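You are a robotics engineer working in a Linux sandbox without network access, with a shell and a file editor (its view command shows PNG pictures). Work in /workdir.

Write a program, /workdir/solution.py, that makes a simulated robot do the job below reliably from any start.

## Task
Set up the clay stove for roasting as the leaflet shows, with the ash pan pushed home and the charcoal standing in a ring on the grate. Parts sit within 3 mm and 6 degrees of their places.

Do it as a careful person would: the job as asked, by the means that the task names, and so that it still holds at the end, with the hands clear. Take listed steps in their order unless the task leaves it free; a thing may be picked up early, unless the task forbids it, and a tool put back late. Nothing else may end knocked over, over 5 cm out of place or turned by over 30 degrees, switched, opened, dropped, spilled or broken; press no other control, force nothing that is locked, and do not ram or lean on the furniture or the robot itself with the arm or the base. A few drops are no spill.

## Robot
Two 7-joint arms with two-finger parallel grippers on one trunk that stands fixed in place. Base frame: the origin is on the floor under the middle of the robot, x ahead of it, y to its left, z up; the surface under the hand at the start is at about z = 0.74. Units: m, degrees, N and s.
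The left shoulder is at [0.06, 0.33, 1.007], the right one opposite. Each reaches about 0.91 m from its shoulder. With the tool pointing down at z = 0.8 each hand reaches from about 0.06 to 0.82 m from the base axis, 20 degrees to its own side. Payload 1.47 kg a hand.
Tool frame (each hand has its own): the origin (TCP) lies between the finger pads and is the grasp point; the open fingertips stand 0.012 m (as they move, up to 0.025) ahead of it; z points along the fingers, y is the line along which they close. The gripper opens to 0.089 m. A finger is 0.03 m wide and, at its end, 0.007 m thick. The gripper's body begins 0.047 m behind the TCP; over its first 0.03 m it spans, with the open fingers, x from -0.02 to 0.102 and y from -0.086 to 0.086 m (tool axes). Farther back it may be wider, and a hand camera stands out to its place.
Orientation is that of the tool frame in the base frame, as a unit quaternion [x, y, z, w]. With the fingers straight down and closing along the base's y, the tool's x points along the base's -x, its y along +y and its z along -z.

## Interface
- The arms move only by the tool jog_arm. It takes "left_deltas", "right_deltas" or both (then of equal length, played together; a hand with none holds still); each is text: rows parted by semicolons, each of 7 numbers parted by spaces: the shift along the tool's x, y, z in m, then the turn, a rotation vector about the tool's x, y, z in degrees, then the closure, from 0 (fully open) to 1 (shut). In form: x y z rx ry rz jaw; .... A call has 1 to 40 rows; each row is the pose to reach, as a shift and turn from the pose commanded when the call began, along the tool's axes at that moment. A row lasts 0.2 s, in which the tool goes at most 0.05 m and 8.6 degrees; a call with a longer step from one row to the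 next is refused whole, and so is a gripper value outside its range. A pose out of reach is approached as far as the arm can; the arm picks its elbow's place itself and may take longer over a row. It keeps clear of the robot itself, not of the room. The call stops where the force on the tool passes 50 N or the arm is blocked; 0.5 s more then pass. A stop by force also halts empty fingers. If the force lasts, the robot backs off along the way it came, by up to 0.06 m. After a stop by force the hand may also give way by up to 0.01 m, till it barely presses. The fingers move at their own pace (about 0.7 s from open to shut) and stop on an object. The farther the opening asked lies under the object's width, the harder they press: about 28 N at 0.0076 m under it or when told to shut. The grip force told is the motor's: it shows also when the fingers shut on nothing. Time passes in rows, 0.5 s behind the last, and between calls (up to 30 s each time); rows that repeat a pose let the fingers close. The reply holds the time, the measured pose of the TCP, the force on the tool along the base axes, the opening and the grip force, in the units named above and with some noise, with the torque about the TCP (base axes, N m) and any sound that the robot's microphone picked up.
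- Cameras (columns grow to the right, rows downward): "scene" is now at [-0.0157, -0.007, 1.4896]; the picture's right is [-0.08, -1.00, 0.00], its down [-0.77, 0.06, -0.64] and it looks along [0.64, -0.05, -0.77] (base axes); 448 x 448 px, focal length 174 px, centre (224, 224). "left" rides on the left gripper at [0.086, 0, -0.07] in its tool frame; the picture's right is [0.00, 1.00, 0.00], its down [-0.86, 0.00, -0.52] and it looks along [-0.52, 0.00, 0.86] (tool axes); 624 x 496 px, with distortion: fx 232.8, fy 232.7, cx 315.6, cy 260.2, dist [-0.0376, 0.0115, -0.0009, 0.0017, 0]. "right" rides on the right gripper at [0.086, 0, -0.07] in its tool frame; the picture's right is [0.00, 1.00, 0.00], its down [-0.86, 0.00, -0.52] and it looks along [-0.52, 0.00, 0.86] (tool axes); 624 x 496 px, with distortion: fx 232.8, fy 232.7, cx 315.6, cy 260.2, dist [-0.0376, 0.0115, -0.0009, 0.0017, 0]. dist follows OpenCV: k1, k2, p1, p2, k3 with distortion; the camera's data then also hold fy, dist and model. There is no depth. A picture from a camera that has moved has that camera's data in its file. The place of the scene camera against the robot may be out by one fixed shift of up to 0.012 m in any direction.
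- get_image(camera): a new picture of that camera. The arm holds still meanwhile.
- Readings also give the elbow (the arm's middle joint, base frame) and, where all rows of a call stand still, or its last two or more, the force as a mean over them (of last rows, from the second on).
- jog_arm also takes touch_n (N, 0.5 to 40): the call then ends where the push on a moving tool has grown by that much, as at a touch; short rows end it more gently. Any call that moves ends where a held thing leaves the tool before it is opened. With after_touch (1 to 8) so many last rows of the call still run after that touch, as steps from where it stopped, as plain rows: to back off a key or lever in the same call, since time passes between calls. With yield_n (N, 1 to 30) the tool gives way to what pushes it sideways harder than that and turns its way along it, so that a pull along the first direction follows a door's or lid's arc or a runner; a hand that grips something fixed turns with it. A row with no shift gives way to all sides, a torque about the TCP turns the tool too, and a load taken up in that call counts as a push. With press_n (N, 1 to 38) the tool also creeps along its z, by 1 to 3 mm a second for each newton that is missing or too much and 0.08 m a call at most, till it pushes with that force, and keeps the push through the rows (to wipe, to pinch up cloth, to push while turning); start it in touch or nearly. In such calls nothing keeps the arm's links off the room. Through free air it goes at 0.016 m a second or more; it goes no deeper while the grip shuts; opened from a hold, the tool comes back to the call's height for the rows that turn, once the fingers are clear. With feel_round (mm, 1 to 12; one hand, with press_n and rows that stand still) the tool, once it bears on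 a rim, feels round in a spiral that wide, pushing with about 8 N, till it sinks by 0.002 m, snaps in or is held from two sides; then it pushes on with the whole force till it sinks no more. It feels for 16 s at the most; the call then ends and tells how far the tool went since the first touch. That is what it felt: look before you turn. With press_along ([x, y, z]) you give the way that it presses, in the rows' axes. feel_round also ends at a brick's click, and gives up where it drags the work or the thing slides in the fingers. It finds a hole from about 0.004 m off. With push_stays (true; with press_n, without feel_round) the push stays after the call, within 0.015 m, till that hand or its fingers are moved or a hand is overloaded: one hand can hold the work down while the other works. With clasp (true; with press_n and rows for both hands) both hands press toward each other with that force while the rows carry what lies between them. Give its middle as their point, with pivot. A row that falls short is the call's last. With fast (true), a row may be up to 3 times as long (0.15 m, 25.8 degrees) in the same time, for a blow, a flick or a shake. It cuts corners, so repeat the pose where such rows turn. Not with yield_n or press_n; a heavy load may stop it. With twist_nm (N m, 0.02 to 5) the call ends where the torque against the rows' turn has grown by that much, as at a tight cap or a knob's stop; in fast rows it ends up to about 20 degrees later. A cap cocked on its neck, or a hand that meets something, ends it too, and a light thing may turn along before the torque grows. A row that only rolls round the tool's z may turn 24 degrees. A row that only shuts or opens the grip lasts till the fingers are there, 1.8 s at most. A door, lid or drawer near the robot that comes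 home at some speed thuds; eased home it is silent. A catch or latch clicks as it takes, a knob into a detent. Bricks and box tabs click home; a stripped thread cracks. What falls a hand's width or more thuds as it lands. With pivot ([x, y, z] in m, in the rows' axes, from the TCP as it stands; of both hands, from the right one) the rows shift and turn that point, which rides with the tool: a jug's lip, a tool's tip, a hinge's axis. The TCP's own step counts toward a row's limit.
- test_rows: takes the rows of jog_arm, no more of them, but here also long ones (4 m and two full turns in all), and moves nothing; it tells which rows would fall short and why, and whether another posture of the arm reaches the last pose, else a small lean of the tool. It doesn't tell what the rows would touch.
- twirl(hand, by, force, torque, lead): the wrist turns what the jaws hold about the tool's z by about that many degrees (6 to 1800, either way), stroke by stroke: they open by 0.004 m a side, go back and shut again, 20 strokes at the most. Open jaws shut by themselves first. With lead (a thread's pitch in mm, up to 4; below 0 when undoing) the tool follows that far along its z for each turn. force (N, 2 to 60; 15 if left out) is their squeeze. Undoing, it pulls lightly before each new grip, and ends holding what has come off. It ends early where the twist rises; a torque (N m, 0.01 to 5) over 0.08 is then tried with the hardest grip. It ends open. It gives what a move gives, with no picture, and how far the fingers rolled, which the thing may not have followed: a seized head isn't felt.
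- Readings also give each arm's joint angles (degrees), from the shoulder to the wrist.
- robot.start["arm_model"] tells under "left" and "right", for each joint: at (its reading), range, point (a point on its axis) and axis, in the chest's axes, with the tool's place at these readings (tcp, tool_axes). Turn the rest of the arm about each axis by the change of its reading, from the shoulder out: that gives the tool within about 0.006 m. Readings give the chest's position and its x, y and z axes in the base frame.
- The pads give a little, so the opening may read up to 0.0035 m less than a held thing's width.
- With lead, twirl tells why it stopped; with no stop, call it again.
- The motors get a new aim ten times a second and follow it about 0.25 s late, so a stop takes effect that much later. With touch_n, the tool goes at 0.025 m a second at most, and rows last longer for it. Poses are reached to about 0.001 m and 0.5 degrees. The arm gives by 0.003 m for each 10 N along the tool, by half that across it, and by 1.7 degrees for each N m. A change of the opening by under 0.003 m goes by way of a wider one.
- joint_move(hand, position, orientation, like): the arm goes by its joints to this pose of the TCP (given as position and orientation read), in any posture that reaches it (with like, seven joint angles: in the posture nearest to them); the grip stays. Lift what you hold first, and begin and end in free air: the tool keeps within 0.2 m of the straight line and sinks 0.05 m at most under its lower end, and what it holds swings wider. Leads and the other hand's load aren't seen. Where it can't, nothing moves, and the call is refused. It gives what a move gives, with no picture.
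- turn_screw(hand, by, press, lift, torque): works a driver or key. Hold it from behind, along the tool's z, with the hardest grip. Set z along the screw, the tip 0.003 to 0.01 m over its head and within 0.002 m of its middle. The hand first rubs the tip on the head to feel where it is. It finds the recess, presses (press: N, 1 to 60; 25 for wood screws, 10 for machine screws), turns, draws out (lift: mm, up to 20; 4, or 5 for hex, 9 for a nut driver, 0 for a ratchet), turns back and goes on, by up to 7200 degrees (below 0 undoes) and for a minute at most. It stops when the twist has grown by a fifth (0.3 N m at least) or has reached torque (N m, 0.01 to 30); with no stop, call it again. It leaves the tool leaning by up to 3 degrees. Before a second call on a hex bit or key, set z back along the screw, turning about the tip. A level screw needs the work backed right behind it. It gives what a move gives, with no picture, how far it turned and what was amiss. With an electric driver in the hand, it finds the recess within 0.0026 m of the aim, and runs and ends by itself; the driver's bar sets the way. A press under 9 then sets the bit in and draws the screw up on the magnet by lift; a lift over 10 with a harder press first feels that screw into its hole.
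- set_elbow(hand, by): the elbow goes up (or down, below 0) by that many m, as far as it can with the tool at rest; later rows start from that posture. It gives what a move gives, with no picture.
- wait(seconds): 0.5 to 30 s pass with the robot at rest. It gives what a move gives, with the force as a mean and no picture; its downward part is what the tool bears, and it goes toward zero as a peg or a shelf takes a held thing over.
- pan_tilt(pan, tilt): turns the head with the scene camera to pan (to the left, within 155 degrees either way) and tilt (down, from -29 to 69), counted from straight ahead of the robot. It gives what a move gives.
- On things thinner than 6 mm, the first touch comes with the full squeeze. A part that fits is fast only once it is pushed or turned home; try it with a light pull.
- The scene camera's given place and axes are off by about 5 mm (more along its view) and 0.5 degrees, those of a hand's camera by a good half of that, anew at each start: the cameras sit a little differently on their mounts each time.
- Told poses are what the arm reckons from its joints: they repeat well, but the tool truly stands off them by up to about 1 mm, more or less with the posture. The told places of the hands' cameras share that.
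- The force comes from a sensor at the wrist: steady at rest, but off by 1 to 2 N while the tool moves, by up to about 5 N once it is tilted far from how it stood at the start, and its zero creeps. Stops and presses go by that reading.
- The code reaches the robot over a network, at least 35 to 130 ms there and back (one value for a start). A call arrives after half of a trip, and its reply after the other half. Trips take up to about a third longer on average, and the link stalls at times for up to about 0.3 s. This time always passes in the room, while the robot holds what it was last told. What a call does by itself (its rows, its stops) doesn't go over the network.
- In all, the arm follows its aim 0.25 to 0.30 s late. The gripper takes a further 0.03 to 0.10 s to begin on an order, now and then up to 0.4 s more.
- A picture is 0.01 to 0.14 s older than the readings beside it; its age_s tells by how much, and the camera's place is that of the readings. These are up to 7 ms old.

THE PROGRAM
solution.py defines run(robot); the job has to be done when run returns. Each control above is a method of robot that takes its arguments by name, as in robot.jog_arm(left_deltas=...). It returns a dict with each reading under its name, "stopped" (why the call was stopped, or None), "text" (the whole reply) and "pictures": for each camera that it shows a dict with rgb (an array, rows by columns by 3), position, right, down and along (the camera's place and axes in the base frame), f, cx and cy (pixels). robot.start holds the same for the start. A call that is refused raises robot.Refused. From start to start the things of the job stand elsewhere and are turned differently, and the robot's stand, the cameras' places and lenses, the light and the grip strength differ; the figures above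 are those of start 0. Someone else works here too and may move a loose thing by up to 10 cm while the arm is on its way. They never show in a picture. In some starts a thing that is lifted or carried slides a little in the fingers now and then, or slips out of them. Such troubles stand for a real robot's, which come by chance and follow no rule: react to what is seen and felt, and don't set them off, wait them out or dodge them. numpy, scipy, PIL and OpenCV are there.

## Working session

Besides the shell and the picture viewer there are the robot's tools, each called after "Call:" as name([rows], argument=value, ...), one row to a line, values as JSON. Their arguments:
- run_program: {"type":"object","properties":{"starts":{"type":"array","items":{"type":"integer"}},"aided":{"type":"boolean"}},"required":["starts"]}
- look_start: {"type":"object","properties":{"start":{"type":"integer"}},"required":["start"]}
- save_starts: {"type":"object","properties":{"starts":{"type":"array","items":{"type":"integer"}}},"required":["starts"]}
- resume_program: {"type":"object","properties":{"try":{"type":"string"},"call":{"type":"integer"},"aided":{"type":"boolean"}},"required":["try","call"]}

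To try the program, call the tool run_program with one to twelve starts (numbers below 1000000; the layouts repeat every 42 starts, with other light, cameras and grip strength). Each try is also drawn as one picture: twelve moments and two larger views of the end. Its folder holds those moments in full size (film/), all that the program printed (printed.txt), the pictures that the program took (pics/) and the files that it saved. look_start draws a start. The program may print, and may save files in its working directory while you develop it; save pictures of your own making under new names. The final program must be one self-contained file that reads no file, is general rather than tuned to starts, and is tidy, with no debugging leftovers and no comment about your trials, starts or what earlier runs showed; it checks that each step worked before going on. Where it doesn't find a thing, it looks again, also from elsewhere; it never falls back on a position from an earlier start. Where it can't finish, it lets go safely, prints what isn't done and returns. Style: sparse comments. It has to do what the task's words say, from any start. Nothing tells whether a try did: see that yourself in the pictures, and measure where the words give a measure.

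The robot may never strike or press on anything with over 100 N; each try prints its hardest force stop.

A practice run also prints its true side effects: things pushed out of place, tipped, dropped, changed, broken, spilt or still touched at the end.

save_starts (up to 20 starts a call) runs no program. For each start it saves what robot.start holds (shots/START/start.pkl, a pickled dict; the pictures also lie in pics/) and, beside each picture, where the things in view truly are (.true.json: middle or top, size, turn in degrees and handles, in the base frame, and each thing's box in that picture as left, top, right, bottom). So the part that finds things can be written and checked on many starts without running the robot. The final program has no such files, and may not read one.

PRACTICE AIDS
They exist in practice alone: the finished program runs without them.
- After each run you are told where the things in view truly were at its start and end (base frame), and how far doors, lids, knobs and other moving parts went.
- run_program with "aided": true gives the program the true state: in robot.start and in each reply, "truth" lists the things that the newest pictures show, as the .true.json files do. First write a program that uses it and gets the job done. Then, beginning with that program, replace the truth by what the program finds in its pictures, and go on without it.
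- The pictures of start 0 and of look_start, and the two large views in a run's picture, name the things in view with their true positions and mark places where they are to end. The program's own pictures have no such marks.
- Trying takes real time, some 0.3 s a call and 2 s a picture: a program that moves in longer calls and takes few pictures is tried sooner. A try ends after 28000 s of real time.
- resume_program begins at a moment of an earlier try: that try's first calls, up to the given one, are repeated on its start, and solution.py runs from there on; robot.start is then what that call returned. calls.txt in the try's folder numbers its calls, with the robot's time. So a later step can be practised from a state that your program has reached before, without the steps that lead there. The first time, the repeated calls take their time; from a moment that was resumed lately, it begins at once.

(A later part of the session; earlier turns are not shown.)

```bash
cd /workdir; cat src/s6_job.py
```

```text
# ---------------------------------------------------------------- the job

CAMERA = np.array([0.086, 0.0, -0.07])
PARKING = ((0.28, 0.58, 1.15), -90, 0)
ROUNDS = ([((0.42, 0.15, 1.15), 150, -20), ((0.74, 0.06, 1.16), 158, -25), ((0.74, 0.40, 1.16), 180, -25), PARKING],
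          [((0.45, 0.48, 1.17), -90, -10), ((0.48, 0.12, 1.14), 90, -10), ((0.82, 0.20, 1.16), 170, -30), PARKING],
          [((0.30, 0.05, 1.13), 130, -25), ((0.60, -0.05, 1.16), 145, -25), ((0.65, 0.55, 1.15), -160, -25), PARKING])
DOOR_TRIES = ((0, 0), (0, 4), (0, 8), (2.5, 0), (-2.5, 0), (0, -2.5), (0, 12), (0, 16), (4.5, 1), (-4.5, 1), (2.5, 4), (-2.5, 4))
SEEN_SEATED = {PAN: handle_edges, BRIQUETTE: briquette_top, REST: rest_top}


def lookout(arm, eye, yaw, pitch):
    """The tool's pose for a camera place that is given for the left arm."""
    return tool_pose(np.multiply(eye, (1, arm.side, 1)), arm.side * yaw, pitch) @ frame(-CAMERA)


def holding(arm, grip):
    return max(0.0012, grip.width - 0.007) < arm.width < grip.width + 0.007


def misfit(thing, seat_pose):
    """How far a part is from its seat, as a share of what is allowed."""
    turn = 0 if thing.kind is REST else wrap(thing.yaw - yaw_of(seat_pose), thing.kind.period)
    return max(apart(thing.place, seat_pose[:3, 3]) / 0.003, abs(turn) / 6)


class Job:
    def __init__(self, robot):
        self.robot = robot
        self.arms = [Arm(robot, name) for name in ('left', 'right')]
        self.world = World(self.arms)
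        self.attempts = Counter()
        self.stove_seen_by = None
        self.setbacks = 0

    def park(self, arm):
        pose = lookout(arm, *PARKING)
        if not np.allclose(arm.pose, pose):
            arm.rise()
            arm.travel(pose)

    def use(self, arm):
        for other in self.arms:
            if other is not arm:
                self.park(other)
        arm.rise()

    def overlook(self, arm, place):
        """A picture from straight above a place."""
        self.use(arm)
        arm.grip(FULL_WIDTH)
        poses = [tool_pose((*place[:2], TRAVEL + 0.1), yaw, -25) @ frame(-CAMERA) for yaw in range(0, 360, 15)]
        arm.travel(min(poses, key=lambda pose: strain(arm, pose) - pose[:3, 1] @ arm.pose[:3, 1]))
        return arm.look()

    def survey(self):
        """Finds everything anew, looking from further places while something is missing."""
        world = self.world
        views = {arm: [] if arm.seats else [arm.look(self.robot.start['pictures'][arm.name])] for arm in self.arms}
        for count, lookouts in enumerate(ROUNDS):
            for arm in self.arms:
                self.use(arm)
                arm.grip(FULL_WIDTH)
                for place in lookouts:
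                    arm.travel(lookout(arm, *place))
                    views[arm].append(arm.look())
                if not arm.calibrated:
                    arm.mount, arm.calibrated = calibrate(views[arm])[0], True
                    for view in views[arm]:
                        view.remount(arm.mount)
            if count < min(self.setbacks // 2, len(ROUNDS) - 1):
                continue
            survey = Survey([view for arm in self.arms for view in views[arm]])
            if not self.find_stove(survey):
                continue
            survey.hide(world.stove)
            leaflet = survey.leaflet()
            if leaflet:
                survey.hide(leaflet)
            world.fixtures = survey.find_trays() + ([leaflet] if leaflet else [])
            if self.find_parts(survey, 0.6 - 0.06 * count) and leaflet:
                return
        if world.stove is None:
            raise Trouble('the stove was not found')

    def find_stove(self, survey):
        world = self.world
        stove = survey.stove(world.stove.yaw if world.stove else 0, world.bare_pins())
        if stove is None:
            return False
        for arm in sorted(self.arms, key=lambda arm: apart(arm.shoulder, stove.place)):
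            if world.stove:
                break
            view = self.overlook(arm, stove.place)
            world.stove = facing_door(refit(stove, [view], SNUG, (4, 2))[0], view)
            stove, self.stove_seen_by = world.stove or stove, arm
        else:
            if world.stove is None:
                return False
        world.stove = stove
        return True

    def find_parts(self, survey, least):
        """Lists the parts that are not seated yet, and tells whether none is missing."""
        world = self.world
        world.loose = []
        if any(self.attempts[seat] for seat in SEATS):
            self.inspect(min(self.arms, key=lambda arm: apart(arm.shoulder, world.stove.place)))
        wanted = Counter(seat.kind for seat in world.vacant()) - Counter(thing.kind for thing in world.loose)
        for kind, find in ((PAN, survey.pan), (GRATE, survey.grate), (GRILL, survey.grill)):
            thing, share = find() if wanted[kind] else (None, 0)
            if share > least - 0.12:
                world.loose.append(thing)
        for kind in (REST, BRIQUETTE):
            for thing, share in survey.pieces(kind) if wanted[kind] else ():
                taken = np.vstack([other.bulks() for other in world.things() if other.kind not in (TRAY, GRILL)])
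                if wanted[kind] and share > least and beside(thing.middle()[None, :2] @ (1, 1j), taken).min() > 0.003:
                    world.loose.append(thing)
                    wanted[kind] -= 1
        return len(world.loose) == len(world.vacant())

    def see_stove(self, arm, view, screens=()):
        world = self.world
        pins = world.bare_pins()
        screens = [*screens, *(world.sitting(seat) for seat in world.seated if seat.kind in (REST, GRILL))]
        screens = [Thing(GRILL_METAL, screen.pose) if screen.kind is GRILL else screen for screen in screens]
        stove, share = refit(world.stove, [view], (0.003, 0.003, 0, 0, 0, 0.02 if pins else 0), (8, 4, 2), screens,
                             lambda eye: stove_edges(eye, pins))
        if share < 0.4:
            raise Trouble('the stove is not where it was')
        world.stove, self.stove_seen_by = stove, arm

    def inspect(self, arm, newest=None):
        """Looks into the stove and notes which of the uppermost parts sit well, and which have to be set again."""
        world = self.world
        tried = [seat for seat in SEATS if self.attempts[seat]]
        kind = tried[-1].kind
        view = self.overlook(arm, carried(world.stove.pose, np.array([0, -0.08 if kind is PAN else 0, 0])))
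        self.see_stove(arm, view)
        seats = [seat for seat in tried if seat.kind in ((BRIQUETTE, REST) if kind is REST else (kind,))]
        world.loose = [thing for thing in world.loose if world.seat_under(thing) not in seats]
        for seat in seats:
            sitting = world.sitting(seat)
            leeway = (0.004, 0.004, 0, 0, 0, 0 if seat.kind in (PAN, REST) else 0.15)
            thing, share = refit(sitting, [view], leeway, (6, 3, 2), edges=SEEN_SEATED.get(seat.kind))
            present = share > (0.3 if seat in world.seated else 0.65)
            allowed = 0.92 if seat in world.seated and seat is not newest else min(0.92, 0.5 + 0.12 * self.attempts[seat])
            world.seated.discard(seat)
            if present and misfit(thing, sitting.pose) < allowed:
                world.seated.add(seat)
            elif present:
                world.loose.append(thing)

    def take(self, move):
        """Grips a thing where a close look shows it and returns it, or None if it turns out to be the other way up."""
        arm, grip, thing = move.arm, move.grip, move.thing
        self.use(arm)
        arm.grip(opening_for(grip, thing))
        arm.descend(thing.pose @ grip.pose, HOVER, TABLE + 0.2)
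        view = arm.look()
        if thing.kind is STOVE:
            self.see_stove(arm, view)
            thing = self.world.stove
        else:
            inside = thing.place[2] > TRAY_RIM + 0.03 or self.world.in_door(thing)
            turns = (0, 20, -20) if thing.kind is BRIQUETTE and not thing.lying else (0,)
            leeway = (0.004, 0.004, 0, 0, 0, 0 if thing.kind is REST and not thing.lying else 0.1)
            fits = [refit(Thing(thing.kind, thing.pose @ upright((0, 0, 0), turn)), [view], leeway, (12, 6, 3, 2),
                          edges=SEEN_SEATED.get(thing.kind) if inside else None) for turn in turns]
            thing, share = max(fits, key=lambda fitted: fitted[1])
            if share < 0.45:
                raise Trouble(f'the {thing.kind.name} is not where it was')
            if thing.kind is REST and not inside and hole_down(thing, [view], [view.free]) is not thing:
                self.world.listed(move.thing).pose = thing.pose @ end_over_end(REST)
                return None
        target = thing.pose @ grip.pose
        if arm.probe(4, shifted(target, (HOVER - 0.005) * UP), target) and arm.pose[2, 3] > target[2, 3] + 0.004:
            raise Trouble(f'the fingers met something over the {thing.kind.name}')
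        arm.grip(0)
        if not holding(arm, grip):
            raise Trouble(f'the fingers missed the {thing.kind.name}')
        return thing

    def drag(self, move):
        arm, world = move.arm, self.world
        stove = self.take(move)
        end = blend(stove.pose, move.goal, 1.07)
        count = math.ceil(max(apart(stove.place, end[:3, 3]) / 0.008, abs(wrap(yaw_of(end) - stove.yaw)) / 3))
        try:
            arm.follow([blend(stove.pose, end, step / count) @ move.grip.pose for step in range(1, count + 1)])
        finally:
            world.stove = Thing(STOVE, upright((*move.goal[:2, 3], TABLE), yaw_of(arm.pose @ inverse(move.grip.pose))))
        arm.grip(move.grip.width + SPARE)
        if not self.find_stove(Survey([self.overlook(arm, move.goal[:3, 3])])):
            raise Trouble('the stove is not where it was dragged to')
        self.stove_seen_by = arm

    def in_hand(self, move, held, view):
        """The pose in the tool's frame of the thing that it holds, as the picture shows it."""
        kind, best, most = move.thing.kind, held, 0.35
        slides = [way * length for length in (0.005, 0.01, 0.015) for way in (UP, -view.tool[2, :3])]
        for slide in [np.zeros(3), *slides]:
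            guess = shifted(held, slide)
            values, share = fit([view], handle_end if kind is PAN else kind.edges, lambda x, view: view.tool @ twist(x) @ guess,
                                (0.001, 0.0004, 0.003, 0.003, 0.006, 0.03 if kind is GRATE else 0.003), (8, 4, 2))
            if share > most:
                best, most = twist(values) @ guess, share + 0.05
        return best

    def set_down(self, move, held):
        """Carries the held thing over its goal, takes a last look and lowers it."""
        arm, seat, goal, world = move.arm, move.seat, move.goal, self.world
        kind = move.thing.kind
        arm.descend(goal @ move.grip.pose, hover_over(kind, goal, seat), TABLE + 0.24)
        if not holding(arm, move.grip):
            raise Trouble(f'the {kind.name} slipped out')
        if seat:
            view = arm.look()
            held = self.in_hand(move, held, view)
            local = inverse(world.stove.pose) @ goal
            self.see_stove(arm, view, [Thing(kind, view.tool @ held)])
            goal = world.stove.pose @ local
        self.lower(move, goal @ inverse(held))

    def lower(self, move, target):
        """Feels the way down to the tool's target and lets go once the held thing stands there."""
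        arm, kind = move.arm, move.thing.kind
        above = shifted(target, max(0.003, arm.pose[2, 3] - target[2, 3] - 0.005) * UP)
        touched = arm.probe(3, above, shifted(target, -0.012 * UP))
        if touched and arm.pose[2, 3] > target[2, 3] + 0.0025:
            touched = arm.probe(5, shifted(target, -0.012 * UP))
        on_pin = move.seat and kind is REST
        if on_pin and touched and arm.pose[2, 3] > target[2, 3] + 0.0025:
            arm.feel_home()
        if not touched or arm.pose[2, 3] > target[2, 3] + (0.0035 if on_pin else 0.012):
            raise Trouble(f'the {kind.name} did not come down on its place')
        arm.grip(move.grip.width + PLAY)
        arm.rise()

    def push_in(self, move, held, inside):
        """Feeds the held pan's nose through the door, levels the pan on the sill and pushes it to its stop."""
        arm, grip = move.arm, move.grip
        home = self.world.sitting(move.seat).pose
        if not inside:
            arm.descend(home @ PAN_ENTRY @ grip.pose, HOVER, TABLE + 0.24)
            held = self.in_hand(move, held, arm.look())
            entry = home @ PAN_ENTRY @ inverse(held)
            if not holding(arm, grip) or (arm.probe(4, entry) and arm.pose[2, 3] > entry[2, 3] + 0.016):
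                raise Trouble('the ash pan did not get to the door')

        def depth():
            return (inverse(home) @ arm.pose @ held)[1, 3]

        for goal, enough in ((-0.1, -0.104), (0.008, -0.004)):
            for side, up in DOOR_TRIES:
                stations = [home @ frame((side / 1000, y, up / 1000)) @ PAN_LIFT @ inverse(held) for y in (depth(), max(depth(), goal))]
                arm.probe(4, *stations)
                if depth() > enough:
                    break
                arm.slide(shifted(arm.pose, -0.008 * home[:3, 1]))
            else:
                arm.slide(shifted(arm.pose, (PAN_ENTRY[1, 3] - depth()) * home[:3, 1]))
                raise Trouble('the ash pan did not go in')
            arm.slide(home @ frame((side / 1000, depth() - 0.003, 0)) @ inverse(held))
            arm.slide(shifted(arm.pose, PAN_LIFT[:3, 3] if goal < 0 else 0))
        arm.probe(3, shifted(arm.pose, 0.007 * home[:3, 1]))
        arm.grip(grip.width + PLAY)
        arm.slide(arm.pose @ frame((0, 0, -0.03)))

    def carry(self, move):
        arm, world, kind = move.arm, self.world, move.thing.kind
        inside = world.in_door(move.thing) or (move.seat is not None and move.seat is world.seat_under(move.thing))
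        if move.seat and kind in (PAN, GRATE, GRILL) and self.stove_seen_by is not arm and (kind is PAN or not inside):
            local = inverse(world.stove.pose) @ move.goal
            self.see_stove(arm, self.overlook(arm, world.stove.place))
            move = move._replace(goal=world.stove.pose @ local)
        thing = self.take(move)
        if thing is None:
            return
        held = inverse(arm.pose) @ thing.pose
        if world.leans(move.thing) and not thing.lying and arm.heft() > 2.5:
            world.wedged.append(thing.place)
            raise Trouble(f'the {kind.name} is stuck fast')
        self.attempts[move.seat] += 1
        try:
            if not inside:
                arm.rise()
            if not holding(arm, move.grip):
                raise Trouble(f'the {kind.name} slipped out')
            if kind is PAN and move.seat:
                self.push_in(move, held, inside)
            elif inside:
                arm.slide(shifted(arm.pose, 0.003 * UP))
                self.lower(move, thing.pose @ inverse(move.thing.pose) @ move.goal @ inverse(held))
            else:
                self.set_down(move, held)
        except Trouble:
            if arm.opening == 0 and holding(arm, move.grip) and not inside:
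                arm.rise()
                self.set_down(move._replace(goal=thing.pose, seat=None), held)
            raise
        world.loose.remove(world.listed(move.thing))
        if move.seat:
            world.seated.add(move.seat)
            self.inspect(arm, move.seat)
        else:
            world.loose.append(Thing(kind, move.goal))

    def let_go(self):
        for arm in self.arms:
            if arm.opening == 0:
                if arm.width > 0.002:
                    arm.probe(3, shifted(arm.pose, (TABLE + 0.025 - arm.pose[2, 3]) * UP))
                arm.grip(min(FULL_WIDTH, arm.width + SPARE))
            arm.rise()

    def work(self):
        world, fresh, known = self.world, False, False
        for _ in range(45):
            move = None
            try:
                if not known:
                    self.let_go()
                    self.survey()
                    fresh = known = True
                if not world.vacant():
                    return
                move = world.next_move()
                if move is None and fresh:
                    return
                if move is None:
                    raise Trouble(f'there is no way on with the {world.vacant()[0].kind.name}')
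                fresh = False
                (self.drag if move.thing.kind is STOVE else self.carry)(move)
                self.setbacks = 0
            except Trouble as trouble:
                print(f'Looking again, as {trouble}.')
                known = False
                self.setbacks += 1
                if move:
                    world.failures[move.arm, move.grip] += 0.7 * self.setbacks
                if self.setbacks > 5:
                    return


def run(robot):
    job = Job(robot)
    job.work()
    try:
        job.let_go()
        for arm in job.arms:
            job.park(arm)
    except Trouble as trouble:
        print(f'The hands could not be parked: {trouble}.')
    missing = Counter(seat.kind.name for seat in job.world.vacant())
    print('Not in place: ' + ', '.join(f'{count} {name}' for name, count in missing.items()) if missing else 'The stove is set up.')
```

```bash
cd /workdir; cat src/s2_view.py src/s3_things.py
```

```text
# ---------------------------------------------------------------- pictures and edges

DARK, LIGHT, CLAY, PLAIN, EITHER, COAL = range(6)


def camera_pose(picture):
    axes = np.array([picture[key] for key in ('right', 'down', 'along')]).T
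    return frame(picture['position'], Rotation.from_matrix(axes).as_matrix())


class View:
    """One picture of a hand camera, with the pose and opening of the hand that took it."""

    def __init__(self, picture, tool, width, mount):
        self.rgb = picture['rgb']
        self.told = camera_pose(picture)
        self.focal = np.array([picture['f'], picture.get('fy', picture['f'])])
        self.centre = np.array([picture['cx'], picture['cy']])
        self.dist = picture.get('dist', np.zeros(5))
        self.tool, self.width = tool, width
        self.remount(mount)

    def remount(self, mount):
        self.pose = self.told @ mount
        self.eye = self.pose[:3, 3]
        self.__dict__.pop('free', None)

    def project(self, points):
        local = (points - self.eye) @ self.pose[:3, :3]
        depth = np.maximum(local[..., 2], 0.5 * np.hypot(local[..., 0], local[..., 1]) + 1e-9)
        x, y = local[..., 0] / depth, local[..., 1] / depth
        k1, k2, p1, p2, k3 = self.dist
        r2 = x * x + y * y
        gain = 1 + r2 * (k1 + r2 * (k2 + r2 * k3))
        u = x * gain + 2 * p1 * x * y + p2 * (r2 + 2 * x * x)
        v = y * gain + p1 * (r2 + 2 * y * y) + 2 * p2 * x * y
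        return np.stack([u, v], -1) * self.focal + self.centre

    def cover(self, bodies, grow=3):
        """Mask of the pixels that show any of these convex bodies."""
        mask = np.zeros(self.rgb.shape[:2], np.uint8)
        for corners in bodies:
            cv2.fillConvexPoly(mask, cv2.convexHull(np.round(self.project(corners)).astype(np.int32)), 1)
        return cv2.dilate(mask, np.ones((2 * grow + 1,) * 2, np.uint8))

    @cached_property
    def free(self):
        bodies = [carried(self.tool, np.vstack(part)) for part in hand_parts(round(self.width, 4))[:14]]
        mask = 1 - self.cover(bodies)
        mask[:3] = mask[-3:] = mask[:, :3] = mask[:, -3:] = 0
        return mask

    @cached_property
    def colours(self):
        """Brightness, redness and greyness, with the camera's colour cast taken out."""
        rgb = self.rgb.astype(np.float32)
        some = rgb[::4, ::4].reshape(-1, 3)
        level = some.mean(1)
        grey = some[(level > 45) & (level < 235) & (some[:, 0] < 1.35 * some[:, 2])]
        if len(grey) > 100:
            rgb /= np.median(grey / grey.mean(1, keepdims=True), 0)
        red, blue = rgb[..., 0], rgb[..., 2]
        return np.dstack([rgb.mean(2), red - blue, blue - 0.45 * red])

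    @cached_property
    def grain(self):
        rough = cv2.GaussianBlur(self.colours, (0, 0), 0.7) - cv2.GaussianBlur(self.colours, (0, 0), 2.0)
        return 1.5 * np.median(np.abs(rough[::3, ::3]), (0, 1)) + 0.3

    @staticmethod
    def read(image, pixels, smooth=True):
        pixels = pixels.astype(np.float32)
        return cv2.remap(image, pixels[..., 0], pixels[..., 1], cv2.INTER_LINEAR if smooth else cv2.INTER_NEAREST)


def lines(starts, ends, outward, cue):
    """Straight edges as rows of start, end, direction to the outside and what the inside looks like."""
    starts = np.atleast_2d(starts)
    return np.c_[starts, np.atleast_2d(ends), np.broadcast_to(outward, starts.shape), np.full(len(starts), cue)]


def loop(outline, z, cue):
    starts = at_height(outline, z)
    ends = np.roll(starts, -1, 0)
    return lines(starts, ends, np.cross(ends - starts, UP), cue)


def prism(outline, z0, z1, eye, cue, crease=None):
    """The outline of a prism as seen from eye and, with crease, the near edges of its top."""
    low, high = loop(outline, z0, cue), loop(outline, z1, cue)
    facing = np.einsum('ij,ij->i', eye - low[:, :3], low[:, 6:9]) > 0
    middle = np.r_[outline.mean(0), (z0 + z1) / 2]
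    sides = facing != np.roll(facing, 1)
    edges = np.vstack([high[facing != (eye[2] > z1)], low[facing != (eye[2] < z0)],
                       lines(low[sides, :3], high[sides, :3], UP, cue)])
    edges[:, 6:9] = (edges[:, :3] + edges[:, 3:6]) / 2 - middle
    if crease is None or eye[2] < z1:
        return edges
    high[:, 9] = crease
    return np.vstack([edges, high[facing]])


def spread(view, edges, pose, spacing):
    """Points along the edges, with their pixels and the outward normals in the picture."""
    length = np.linalg.norm(view.project(carried(pose, edges[:, 3:6])) - view.project(carried(pose, edges[:, :3])), axis=1)
    marks = np.arange(spacing / 2, length.sum(), spacing)
    which = np.searchsorted(np.cumsum(length), marks)
    edges = edges[which]
    along = edges[:, 3:6] - edges[:, :3]
    points = edges[:, 3:6] - along * ((np.cumsum(length)[which] - marks) / length[which])[:, None]
    pixels, ahead, outside = (view.project(carried(pose, points + step)) for step in (0, 0.01 * along, 0.001 * edges[:, 6:9]))
    normals = (ahead - pixels)[:, ::-1] * (1, -1)
    normals /= np.linalg.norm(normals, axis=1, keepdims=True) + 1e-12
    normals *= np.where(np.sum(normals * (outside - pixels), 1) < 0, -1, 1)[:, None]
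    return points, pixels, normals, edges[:, 9].astype(int)


def find_edges(view, edges, pose, reach, mask):
    """For points on the model's edges: the nearest clear edge in the picture, across the edge."""
    points, pixels, normals, cues = spread(view, edges, pose, 2.5)
    if len(points):
        seen = view.read(mask, pixels[:, None], False)[:, 0] > 0
        points, pixels, normals, cues = points[seen], pixels[seen], normals[seen], cues[seen]
    if not len(points):
        return points, pixels, normals, np.zeros(0)
    offsets = np.arange(-reach - 1.5, reach + 1.51, 0.5)
    across = pixels[:, None] + normals[:, None] * offsets[:, None]
    sideways = (normals[:, ::-1] * (1, -1))[:, None]
    colours = sum(view.read(view.colours, across + step * sideways) for step in (-1, 0, 1)) / 3
    rows = np.arange(len(points))
    channel = np.array([0, 0, 1, 1, 0, 2])[cues]
    profile = colours[rows, :, channel]
    rise = profile[:, 4:] - profile[:, :-4]
    rise = np.where((cues == EITHER)[:, None], np.abs(rise), rise * np.array([1, -1, -1, 1, 1, -1])[cues, None])
    strength = rise / (view.grain[channel][:, None] + 0.012 * colours[:, 2:-2, 0])
    peak = (rise[:, 1:-1] >= rise[:, :-2]) & (rise[:, 1:-1] > rise[:, 2:])
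    merit = np.sqrt(np.maximum(strength[:, 1:-1], 0)) * peak * np.exp(-0.7 * (offsets[3:-3] / reach) ** 2)
    best = merit.argmax(1) + 1
    before, top, after = (rise[rows, best + k] for k in (-1, 0, 1))
    offset = offsets[2:-2][best] + np.clip(0.25 * (after - before) / (2 * top - before - after + 1e-6), -0.25, 0.25)
    weight = np.clip((strength[rows, best] - 1.2) / 4, 0, 1) * peak[rows, best - 1]
    return points, pixels + normals * offset[:, None], normals, weight


def fit(views, model, place, leeway, reaches, masks=None):
    """Moves a model until its edges lie on those in the pictures.

    place(values, view) is the model's pose for a twist, whose six values may be about leeway in size.
    Returns the twist and the share of the visible edges that were found.
    """
    leeway = np.array(leeway, float)
    loose = np.flatnonzero(leeway)
    values = np.zeros(6)
    masks = masks or [view.free for view in views]
    for reach in reaches:
        found = []
        for view, mask in zip(views, masks):
            pose = place(values, view)
            found.append(find_edges(view, model(carried(inverse(pose), view.eye)), pose, reach, mask))
        weight = np.concatenate([edges[3] for edges in found])
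        if len(weight) < 12:
            return values, 0.0

        def misses(values):
            return np.concatenate([np.sum((view.project(carried(place(values, view), points)) - pixels) * normals, 1)
                                   for view, (points, pixels, normals, _) in zip(views, found)])

        miss = misses(values)
        slope = np.array([(misses(values + 1e-5 * np.eye(6)[k]) - miss) / 1e-5 for k in loose]).T
        prior = np.diag(1 / leeway[loose] ** 2)
        step = np.zeros(len(loose))
        for scale in np.geomspace(reach, max(0.5, reach / 5), 5):
            trust = weight / (1 + ((miss + slope @ step) / scale) ** 2) ** 2
            step = -np.linalg.solve(slope.T @ (slope * trust[:, None]) + prior,
                                    slope.T @ (trust * miss) + prior @ values[loose])
        values[loose] += step
    return values, float(np.mean(np.minimum(2 * weight, 1) * (np.abs(miss + slope @ step) < 1.2)))


def finger_edges(width):
    half, tip = width / 2, fingertip(width)
    rows = np.array([[-15.3, 0.2, -34, -15.3, 0.2, -3, 0, -1, 0], [-12, 0.2, -0.7, 12, 0.2, -0.7, 0, -1, 1],
                     [15, 2.5, -1.8, 15, 5.5, -1.8, 0, 0, 1], [15.3, 6.9, -8, 15.3, 6.9, -3, 0, 1, 0],
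                     [7.4, 13.8, -26, 7.4, 13.8, -12, 0, 1, 0]])
    starts, ends = rows[:, :3] / 1000 + (0, half, tip), rows[:, 3:6] / 1000 + (0, half, tip)
    return np.vstack([lines(starts * flip, ends * flip, rows[:, 6:] * flip, DARK) for flip in ((1, 1, 1), (1, -1, 1))])


def calibrate(views):
    """How the camera truly sits on its hand, from where the fingers show in its pictures."""
    everywhere = [np.ones(view.rgb.shape[:2], np.uint8) for view in views]
    edges = finger_edges(np.median([view.width for view in views]))
    mount = np.eye(4)
    for turn, reaches in ((0, (24, 16, 10, 6, 4)), (0.003, (4, 2.5, 2))):
        for view in views:
            view.remount(mount)
        values, share = fit(views, lambda eye: edges, lambda x, view: view.pose @ twist(x) @ inverse(view.pose) @ view.tool,
                            (0.003, 0.003, 0.006, turn, turn, turn), reaches, everywhere)
        mount = mount @ inverse(twist(values))
    return mount, share


# ---------------------------------------------------------------- the things

@dataclass(frozen=True, eq=False)
class Kind:
    """A sort of thing, in a frame at the middle of its foot.

    period is the turn after which it looks the same, solids are its convex parts, and bulks are upright
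    obstacles around it: rows of two ends on top, a radius and, for a ring wall, the ring's radius.
    """
    name: str
    period: float
    edges: Callable
    solids: list
    bulks: list


@dataclass(eq=False)
class Thing:
    kind: Kind
    pose: np.ndarray

    @property
    def place(self):
        return self.pose[:3, 3]

    @property
    def yaw(self):
        return yaw_of(self.pose)

    @property
    def lying(self):
        return tilt_of(self.pose) > 50

    @property
    def inverted(self):
        return tilt_of(self.pose) > 130

    def solids(self):
        return [carried(self.pose, solid) for solid in self.kind.solids]

    def middle(self):
        return self.solids()[0].mean(0)

    def bulks(self):
        rows = np.array(self.kind.bulks, float)
        a, b = carried(self.pose, rows[:, :3]), carried(self.pose, rows[:, 3:6])
        top = np.maximum(a[:, 2], b[:, 2]) + (rows[:, 6] + rows[:, 7]) * math.sin(math.radians(tilt_of(self.pose)))
        return np.c_[a[:, :2], b[:, :2], rows[:, 6:], top]


def block(outline, z0, z1):
    return np.vstack([at_height(outline, z0), at_height(outline, z1)])


def post(radius, top, centre=(0, 0), ring=0.0):
    return (*centre, top, *centre, top, radius, ring)


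def bar(start, end, radius, top):
    return (*start, top, *end, top, radius, 0)


PINS = polygon(0.0875, 3, 90)
HEXAGON = polygon(0.0178, 6, 30)
BORE = loop(polygon(0.0039, 12), 0.0547, DARK)
HANDLE = rectangle(-0.0087, 0.0087, -0.0885, -0.0637)
PAN_MOUTH = loop(rectangle(-0.0251, 0.0251, -0.0281, 0.0862), 0.0254, DARK)
GRATE_HOLES = np.vstack([loop(polygon(0.0033, 8, 0, hole), 0.0128, DARK)
                         for hole in np.vstack([polygon(0.024, 6), polygon(0.0468, 12)])])
GRILL_RING = np.vstack([loop(polygon(0.0981, 48), 0.0026, EITHER), loop(polygon(0.079, 48), 0.002, EITHER)])
GRILL_BARS = np.arange(-4, 5) * 0.017
GRILL_TAB = block(rectangle(-0.016, 0.016, -0.004, 0.004), 0, 0.028)
TRAY_OUTLINE = rectangle(-0.128, 0.128, -0.168, 0.168)
BOARD = np.array([[-0.208, -0.075, 0.002], [0.208, -0.075, 0.002], [0.208, 0.075, 0.265], [-0.208, 0.075, 0.265]])


def stove_edges(eye, pins=PINS):
    return np.vstack([loop(polygon(0.0776, 60), 0.1498, DARK), prism(polygon(0.0984, 60), 0.1325, 0.148, eye, CLAY)] +
                     [prism(polygon(0.0037, 8, 0, pin), 0.150, 0.159, eye, PLAIN) for pin in pins])


def pan_edges(eye):
    return np.vstack([PAN_MOUTH, handle_edges(eye)])


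def grate_edges(eye):
    return np.vstack([prism(polygon(0.0636, 48), 0.004, 0.013, eye, CLAY), GRATE_HOLES])


def briquette_edges(eye):
    outline = prism(HEXAGON, 0, 0.0547, eye, DARK)
    return np.vstack([outline, BORE]) if 0.08 < eye[2] < 0.2 else outline


def briquette_top(eye):
    return np.vstack([loop(HEXAGON, 0.0547, COAL), BORE])


def handle_edges(eye):
    return prism(HANDLE, 0.0023, 0.0257, eye, CLAY)


def handle_end(eye):
    return prism(HANDLE.clip(max=(1, -0.088)), 0.0023, 0.0262, eye, CLAY)


def rest_edges(eye):
    edges = prism(polygon(0.012, 20), 0, 0.0236, eye, CLAY)
    edges[:, [0, 1, 3, 4]] *= 1 - 4.6 * edges[:, [2, 2, 5, 5]]
    return edges


def rest_top(eye):
    edges = rest_edges(eye)
    return edges[edges[:, 2] > 0.02]


def grill_edges(eye):
    rows = [GRILL_RING]
    for y in GRILL_BARS:
        x = math.sqrt(0.074 ** 2 - y ** 2)
        rows += [lines((-x, y + side * 0.0018, 0.003), (x, y + side * 0.0018, 0.003), (0, side, 0), EITHER) for side in (1, -1)]
    return np.vstack(rows)


def tray_edges(eye):
    return loop(TRAY_OUTLINE, 0.0134, DARK)


def leaflet_edges(eye):
    ends = np.roll(BOARD, -1, 0)
    return lines(BOARD, ends, (BOARD + ends) / 2 - BOARD.mean(0), EITHER)


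STOVE = Kind('stove', 360, stove_edges,
             [np.vstack([at_height(polygon(0.075, 24), 0), block(polygon(0.0995, 24), 0.13, 0.15)])],
             [post(0.011, 0.150, ring=0.088), post(0.077, 0.075)] + [post(0.004, 0.162, pin) for pin in PINS])
PAN = Kind('ash pan', 360, pan_edges, [block(rectangle(-0.028, 0.028, -0.031, 0.089), 0, 0.026), block(HANDLE, 0.002, 0.026)],
           [bar((x, -0.022), (x, 0.08), 0.0105, 0.026) for x in (-0.018, 0, 0.018)] + [bar((0, -0.082), (0, -0.03), 0.01, 0.026)])
GRATE = Kind('grate', 60, grate_edges, [block(polygon(0.064, 24), 0, 0.013), block(polygon(0.009, 8), 0.013, 0.034)],
             [post(0.064, 0.013), post(0.009, 0.034)])
BRIQUETTE = Kind('briquette', 60, briquette_edges, [block(HEXAGON, 0, 0.055)], [(0, 0, 0, 0, 0, 0.055, 0.0175, 0)])
REST = Kind('pot rest', 20, rest_edges, [block(polygon(0.0123, 12), 0, 0.024)], [(0, 0, 0, 0, 0, 0.024, 0.0125, 0)])
GRILL = Kind('grill', 180, grill_edges, [block(polygon(0.098, 24), 0, 0.004), GRILL_TAB],
             [post(0.098, 0.004), bar((-0.013, 0), (0.013, 0), 0.005, 0.028)])
GRILL_METAL = replace(GRILL, solids=[GRILL_TAB] + [block(rectangle(-0.07, 0.07, y - 0.002, y + 0.002), 0, 0.004) for y in GRILL_BARS] +
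                      [block(np.vstack([polygon(radius, 24)[[k - 1, k]] for radius in (0.079, 0.098)]), 0, 0.004) for k in range(24)])
TRAY = Kind('tray', 180, tray_edges, [block(TRAY_OUTLINE, 0, 0.014)],
            [bar(a, b, 0.005, 0.014) for a, b in zip(0.975 * TRAY_OUTLINE, 0.975 * np.roll(TRAY_OUTLINE, 1, 0))] +
            [bar((x, -0.125), (x, 0.125), 0.042, 0.005) for x in (-0.08, -0.027, 0.027, 0.08)])
LEAFLET = Kind('leaflet', 360, leaflet_edges, [np.vstack([BOARD, at_height(BOARD[2:, :2], 0)])],
               [bar((-0.21, y), (0.21, y), 0.015, 0.265 * (y + 0.09) / 0.15) for y in np.arange(-0.07, 0.075, 0.02)])


def end_over_end(kind):
    return frame((0, 0, kind.solids[0][:, 2].max()), np.diag([1.0, -1.0, -1.0]))


def on_its_side(kind):
    radius, _, height = kind.solids[0].max(0)
    return frame((-height / 2, 0, radius), spin((0, 1, 0), math.pi / 2))


def refit(thing, views, leeway, reaches, screens=(), edges=None):
    """The thing where these pictures show it, and how well it fits; screens are things that hide parts of them."""
    masks = [view.free & (1 - view.cover([solid for screen in screens for solid in screen.solids()])) for view in views]
    values, share = fit(views, edges or thing.kind.edges, lambda x, view: nudged(thing.pose, x), leeway, reaches, masks)
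    return Thing(thing.kind, nudged(thing.pose, values)), share


def hole_down(rest, views, masks):
    """The pot rest, turned end over end if the pictures show its hole at the top or its foot without one."""
    other = Thing(REST, rest.pose @ end_over_end(REST))
    rings = at_height(np.vstack([polygon(0.002, 8), polygon(0.0085, 8)]), 0)
    evidence = 0.0
    for (view, mask), (end, sign) in itertools.product(zip(views, masks), ((rest, 1), (other, -1))):
        eye = carried(inverse(end.pose), view.eye)
        pixels = view.project(carried(end.pose, rings))[None]
        if unit(eye)[2] < -0.4 and view.read(mask, pixels, False).all():
            light = view.read(view.colours, pixels)[0, :, 0] + 5
            evidence += sign * (0.82 - light[:8].mean() / np.median(light[8:])) * (unit(eye)[2] / np.linalg.norm(eye)) ** 2
    return other if evidence < 0 else rest
```

```bash
cd /workdir; cat src/s4_survey.py; cat tools/ref.py tools/tr.sh; ls; ls tools dev
```

```text
# ---------------------------------------------------------------- finding the things

LOOSE = (0.006, 0.006, 0, 0, 0, 0.2)
SNUG = (0.002, 0.002, 0, 0, 0, 0.1)


def floor_at(place, trays):
    inside = any(np.all(np.abs(carried(inverse(tray.pose), np.r_[place[:2], 0])[:2]) < TRAY_OUTLINE[2]) for tray in trays)
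    return TRAY_FLOOR if inside else TABLE


class Survey:
    """What several pictures agree on, laid out on a grid over the table."""

    STEP = 0.003
    GRID = np.stack(np.meshgrid(np.arange(0.1, 1.1, STEP), np.arange(-0.9, 0.9, STEP), indexing='ij'), -1)

    def __init__(self, views, trays=()):
        self.views, self.trays = views, list(trays)
        self.screens, self.fields, self.masks = [], {}, {view: view.free for view in views}

    def hide(self, thing):
        self.screens.append(thing)
        self.fields.clear()
        self.masks = {view: mask & (1 - view.cover(thing.solids())) for view, mask in self.masks.items()}

    def gather(self, z, reading):
        """The mean, over the pictures that see it, of a reading for each grid point at height z."""
        points = np.dstack([self.GRID, np.full(self.GRID.shape[:2], z)]).astype(np.float32)
        total, weights = 0, 0.3
        for view in self.views:
            pixels = view.project(points)
            seen = cv2.erode(view.read(self.masks[view], pixels, False), np.ones((3, 3), np.uint8))
            weight = seen * np.minimum(1, 0.4 ** 3 / (np.sum((points - view.eye) ** 2, -1) + 1e-6) ** 1.5)
            total, weights = total + weight * reading(view, pixels), weights + weight
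        return total / weights

    def clay(self, z):
        def reading(view, pixels):
            colours = view.read(view.colours, pixels)
            return np.clip((colours[..., 1] / (colours[..., 0] + 15) - 0.2) / 0.25, 0, 1)
        return self.gather(z, reading).astype(np.float32)

    def soot(self, z):
        def reading(view, pixels):
            light = cv2.GaussianBlur(view.colours[..., 0], (0, 0), 1.5)
            around = cv2.morphologyEx(light, cv2.MORPH_CLOSE, np.ones((51, 51), np.uint8))
            return view.read(np.clip((0.75 - light / (around + 5)) / 0.3, 0, 1), pixels)
        return self.gather(z, reading).astype(np.float32)

    def field(self, z):
        """Edges at height z, as complex numbers of twice their normal's angle."""
        def reading(view, pixels):
            light = view.read(np.log(cv2.GaussianBlur(view.colours[..., 0], (0, 0), 0.8) + 10), pixels)
            slope = cv2.Sobel(light, -1, 0, 1) + 1j * cv2.Sobel(light, -1, 1, 0)
            return slope ** 2 / (np.abs(slope) ** 2 + 0.1)
        if z not in self.fields:
            self.fields[z] = ndimage.gaussian_filter(self.gather(z, reading), 0.8).astype(np.complex64)
        return self.fields[z]

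    def cell(self, places):
        index = np.round((np.asarray(places)[..., :2] - self.GRID[0, 0]) / self.STEP).astype(int)
        return index[..., 0] * self.GRID.shape[1] + index[..., 1]

    def support(self, edges, z, places, yaws):
        """How well level edges at height z are borne out, for each yaw and place."""
        lengths = np.linalg.norm(edges[:, 3:5] - edges[:, :2], axis=1)
        marks = np.linspace(0, lengths.sum(), 61)[1:] - lengths.sum() / 120
        which = np.searchsorted(np.cumsum(lengths), marks)
        along = (edges[which, 3:5] - edges[which, :2]) @ (1, 1j) / lengths[which]
        points = edges[which, 3:5] @ (1, 1j) - along * (np.cumsum(lengths)[which] - marks)
        field, cells, scores = self.field(z).ravel(), self.cell(places), []
        for turn in np.exp(1j * np.radians(yaws)):
            steps = self.cell(self.GRID[0, 0] + np.c_[(points * turn).real, (points * turn).imag])
            scores.append((field.take(cells[:, None] + steps, mode='clip') @ -np.conj(along * turn) ** 2).real / len(steps))
        return np.array(scores)

    def spots(self, layer, inner, outer, count):
        """Where a layer is high between the radii of inner and low between those of outer."""
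        reach = np.arange(-round(outer[1] / self.STEP), round(outer[1] / self.STEP) + 1) * self.STEP
        radius = np.hypot(*np.meshgrid(reach, reach))
        plus, minus = ((radius >= low) & (radius <= high) for low, high in (inner, outer))
        score = cv2.filter2D(layer, -1, plus / plus.sum() - minus / minus.sum())
        peaks = (score == ndimage.maximum_filter(score, 2 * round(inner[1] / self.STEP) + 3)) & (score > 0.15)
        return self.GRID[peaks][np.argsort(-score[peaks])[:count]]

    def nearest(self, place, count=4):
        """The pictures that show a place best."""
        around = place + at_height(polygon(0.02, 6), 0)
        merits = [view.read(self.masks[view], view.project(around)[None], False).mean() / np.linalg.norm(view.eye - place)
                  for view in self.views]
        return [self.views[k] for k in np.argsort(merits)[::-1][:count] if merits[k] > 0]

    def peaks(self, edges, z, yaws, count, gap):
        """The best places and yaws anywhere for level edges, at least gap apart."""
        places = self.GRID[::2, ::2].reshape(-1, 2)
        scores = self.support(edges, z, places, yaws)
        best, found = scores.max(0), []
        for _ in range(count):
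            k = best.argmax()
            found.append((places[k], yaws[scores[:, k].argmax()]))
            best[np.linalg.norm(places - places[k], axis=1) < gap] = -1
        return found

    def settle(self, kind, poses, leeway, reaches, **options):
        """The best fit among some guesses, with its share."""
        fits = [(Thing(kind, pose), 0.0) for pose in poses[:1]]
        for pose in poses:
            thing = Thing(kind, pose)
            views = self.nearest(thing.middle(), 4 if kind in (BRIQUETTE, REST) else 6)
            if views:
                fits.append(refit(thing, views, leeway, reaches, self.screens, **options))
        return max(fits, key=lambda fitted: fitted[1], default=(None, 0.0))

    def stove(self, yaw=0.0, pins=PINS):
        """The stove, its bare pins nearest to where they would be at this yaw."""
        guesses = [upright((*place, TABLE)) for place in self.spots(self.clay(TABLE + 0.15), (0.08, 0.097), (0.105, 0.125), 3)]
        stove, share = self.settle(STOVE, guesses, (0.01, 0.01, 0, 0, 0, 0), (10, 5, 3), edges=lambda eye: stove_edges(eye, []))
        if share < 0.4:
            return None
        track = stove.place + at_height(polygon(0.0875, 360, yaw - 60), 0.152)
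        total, weights = 0, 0.1
        for view in self.nearest(stove.place + 0.15 * UP, 6):
            pixels = view.project(track)[None]
            colours, seen = view.read(view.colours, pixels)[0], view.read(view.free, pixels, False)[0]
            red = colours[:, 1] / (colours[:, 0] + 15)
            total, weights = total + (ndimage.median_filter(red, 21, mode='wrap') - red) * seen, weights + seen
        dips = ndimage.gaussian_filter1d(total / weights, 1.5, mode='wrap')
        if len(pins):
            yaw += sum(np.roll(dips, -round(bearing(pin)))[:120] for pin in pins).argmax() - 60
        return self.settle(STOVE, [upright(stove.place, yaw)], (0.003, 0.003, 0, 0, 0, 0.03), (3, 2),
                           edges=lambda eye: stove_edges(eye, pins))[0]

    def leaflet(self):
        left, right = BOARD[0], BOARD[1]
        foot = lines([left, left, right], [right, left + (0, 0.07, 0), right + (0, 0.07, 0)], UP, EITHER)
        guesses = [upright((*place, TABLE), yaw) for place, yaw in self.peaks(foot, TABLE + 0.003, np.arange(-130, -49, 2.5), 20, 0.025)]
        leaflet, share = self.settle(LEAFLET, guesses, (0.02, 0.02, 0, 0, 0, 0.03), (14, 7, 3))
        return leaflet if share > 0.4 else None

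    def find_trays(self):
        guesses = self.peaks(tray_edges(None), TRAY_RIM - 0.002, np.arange(0, 180, 3), 2, 0.24)
        fits = [self.settle(TRAY, [upright((*place, TABLE), yaw)], (0.005, 0.005, 0, 0, 0, 0.03), (5, 3)) for place, yaw in guesses]
        self.trays = [tray for tray, share in fits if share > 0.2]
        return self.trays

    def standing(self, place, yaw=0.0):
        return upright((*place[:2], floor_at(place, self.trays)), yaw)

    def grate(self):
        guesses = [self.standing(place) for place in self.spots(self.clay(TRAY_RIM + 0.002), (0, 0.06), (0.07, 0.085), 3)]
        grate, share = self.settle(GRATE, guesses, (0.01, 0.01, 0, 0, 0, 0), (8, 4), edges=lambda eye: grate_edges(eye)[:-len(GRATE_HOLES)])
        if share < 0.4:
            return None, 0.0
        return self.settle(GRATE, [self.standing(grate.place, yaw) for yaw in range(0, 60, 6)], SNUG, (2.5, 2))

    def grill(self):
        guesses = self.peaks(grill_edges(None), TRAY_FLOOR + 0.003, np.arange(0, 180, 6), 12, 0.008)
        return self.settle(GRILL, [self.standing(place, yaw) for place, yaw in guesses], LOOSE, (4, 2.5, 2))

    def pan(self):
        handle, yaws = np.r_[HANDLE.mean(0), 0], np.arange(0, 360, 4)
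        guesses = []
        for place in self.spots(self.clay(TRAY_RIM + 0.003), (0, 0.009), (0.021, 0.03), 10):
            scores = self.support(PAN_MOUTH - np.r_[handle, handle, 0, 0, 0, 0], TRAY_FLOOR + 0.023, place[None], yaws)
            yaw = yaws[scores.argmax()]
            guesses.append(self.standing(place - carried(upright((0, 0, 0), yaw), handle)[:2], yaw))
        return self.settle(PAN, guesses, LOOSE, (5, 3, 2))

    def pieces(self, kind):
        """Briquettes or pot rests, standing or lying, with the best fits first."""
        if kind is BRIQUETTE:
            places = self.spots(self.soot(TABLE + 0.024), (0, 0.014), (0.034, 0.045), 16)
        else:
            places = self.spots(self.clay(TABLE + 0.015), (0, 0.009), (0.021, 0.03), 10)
        fits = []
        for place in places:
            guesses = [self.standing(place, yaw) for yaw in np.arange(0, kind.period, 20)]
            thing, share = self.settle(kind, guesses, LOOSE, (6, 3, 2))
            if share < 0.85:
                guesses = [self.standing(place, yaw) @ on_its_side(kind) for yaw in range(0, 360 if kind is REST else 180, 30)]
                other, other_share = self.settle(kind, guesses, LOOSE, (6, 3, 2))
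                if other_share > share + 0.05:
                    thing, share = other, other_share
            fits.append((hole_down(thing, self.views, self.masks.values()) if kind is REST else thing, share))
        return sorted(fits, key=lambda fitted: -fitted[1])


def facing_door(stove, view):
    """The stove turned by the thirds that put the pan's rails where a view from above shows them, or None."""
    across, along = np.meshgrid(np.arange(-0.046, 0.0461, 0.001), np.arange(-0.032, 0.0321, 0.002))
    floor = np.dstack([across, along, np.full_like(across, 0.017)])
    poses, marks = [stove.pose @ upright((0, 0, 0), turn) for turn in (0, 120, 240)], []
    for pose in poses:
        profile = np.log(view.read(view.colours, view.project(carried(pose, floor)))[..., 0] + 8).mean(0)
        marks.append(np.abs(ndimage.gaussian_filter1d(profile, 1.2, order=2))[np.abs(np.abs(across[0]) - 0.0335) < 0.007].mean())
    return Thing(STOVE, poses[np.argmax(marks)]) if max(marks) > 1.8 * np.median(marks) else None
import sys; sys.path.insert(0,'/workdir/tools')
from mock import *
import re
def world_of(run,i):
    L=pickle.load(open(f'/workdir/runs/{run}/log.pkl','rb')); e=L['moves'][i]
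    W=m.World([m.Arm(rb,'left'),m.Arm(rb,'right')])
    for n,p in e['world']:
        th=m.Thing(kindof(m,n),p)
        if th.kind is m.STOVE: W.stove=th
        elif th.kind in(m.TRAY,m.LEAFLET): W.fixtures.append(th)
        else: W.loose.append(th)
    W.seated={m.SEATS[k] for k in e["seated"]}
    return W
if __name__=='__main__':
  for run in ('015_start13','015_start24','015_start37','015_start18'):
    lines=open(f'/workdir/runs/{run}/trace.txt').read().split('\n'); k=-1
    for l in lines:
        if ' MOVE' in l: k+=1; ml=l
        if 'REFUSED' in l: break
    W=world_of(run,k); mv=W.next_move(); print(run,ml[:140]); a=mv.arm
    s=a.way_up(mv.thing.pose@mv.grip.pose,m.HOVER,a.REACH)[-1]
    g=(mv.goal@m.PAN_ENTRY if mv.thing.kind is m.PAN and mv.seat else mv.goal)@mv.grip.pose
    e=a.way_up(g,m.HOVER,a.REACH)[-1]
    for p in (s,e): print('  ',np.round(p[:3,3],3),np.round(p[:3,2],2),np.round(a.posture(p).joints), round(a.posture(p).stretch,3))
#!/bin/bash
# tr.sh run [from to] : overview, or the details between two times
f=$(ls -d /workdir/runs/$1)/trace.txt
if [ -z "$2" ]; then grep -E 'MOVE|PRINT|REFUSED|SURVEY False|Traceback|Error' $f | sed -E 's/,0\.7[0-9]{3},/,/g; s/0\.([0-9]{3})[0-9]/.\1/g; s/ w 0\.[0-9]+//; s/seat None/relay/' | cut -c1-${W:-130}
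else awk -v a=$2 -v b=$3 '$1>=a && $1<=b' $f | grep -v 'inspect briq' | sed -E 's/ j7 [-0-9.]+//; s/0\.([0-9]{4})/.\1/g; s/, /,/g; s/  +/ /g' | cut -c1-${W:-190}; fi
dev
pics
runs
shots
solution.py
src
start0
tools
v
dev:
base.py
base2.py
base3.py
e1.py
e2.py
e3.py
e4.py
e5.py
e6.py
e7.py
exp_head.py
exp_wedge.py
exp_wedge2.py
kin.py
layouts.pkl
mounts.pkl
rec.py

tools:
build.sh
cam.py
data.py
mock.py
mockall.sh
ref.py
show.py
showl.py
showp.py
slips.py
stats.py
tr.sh
truth.py
```

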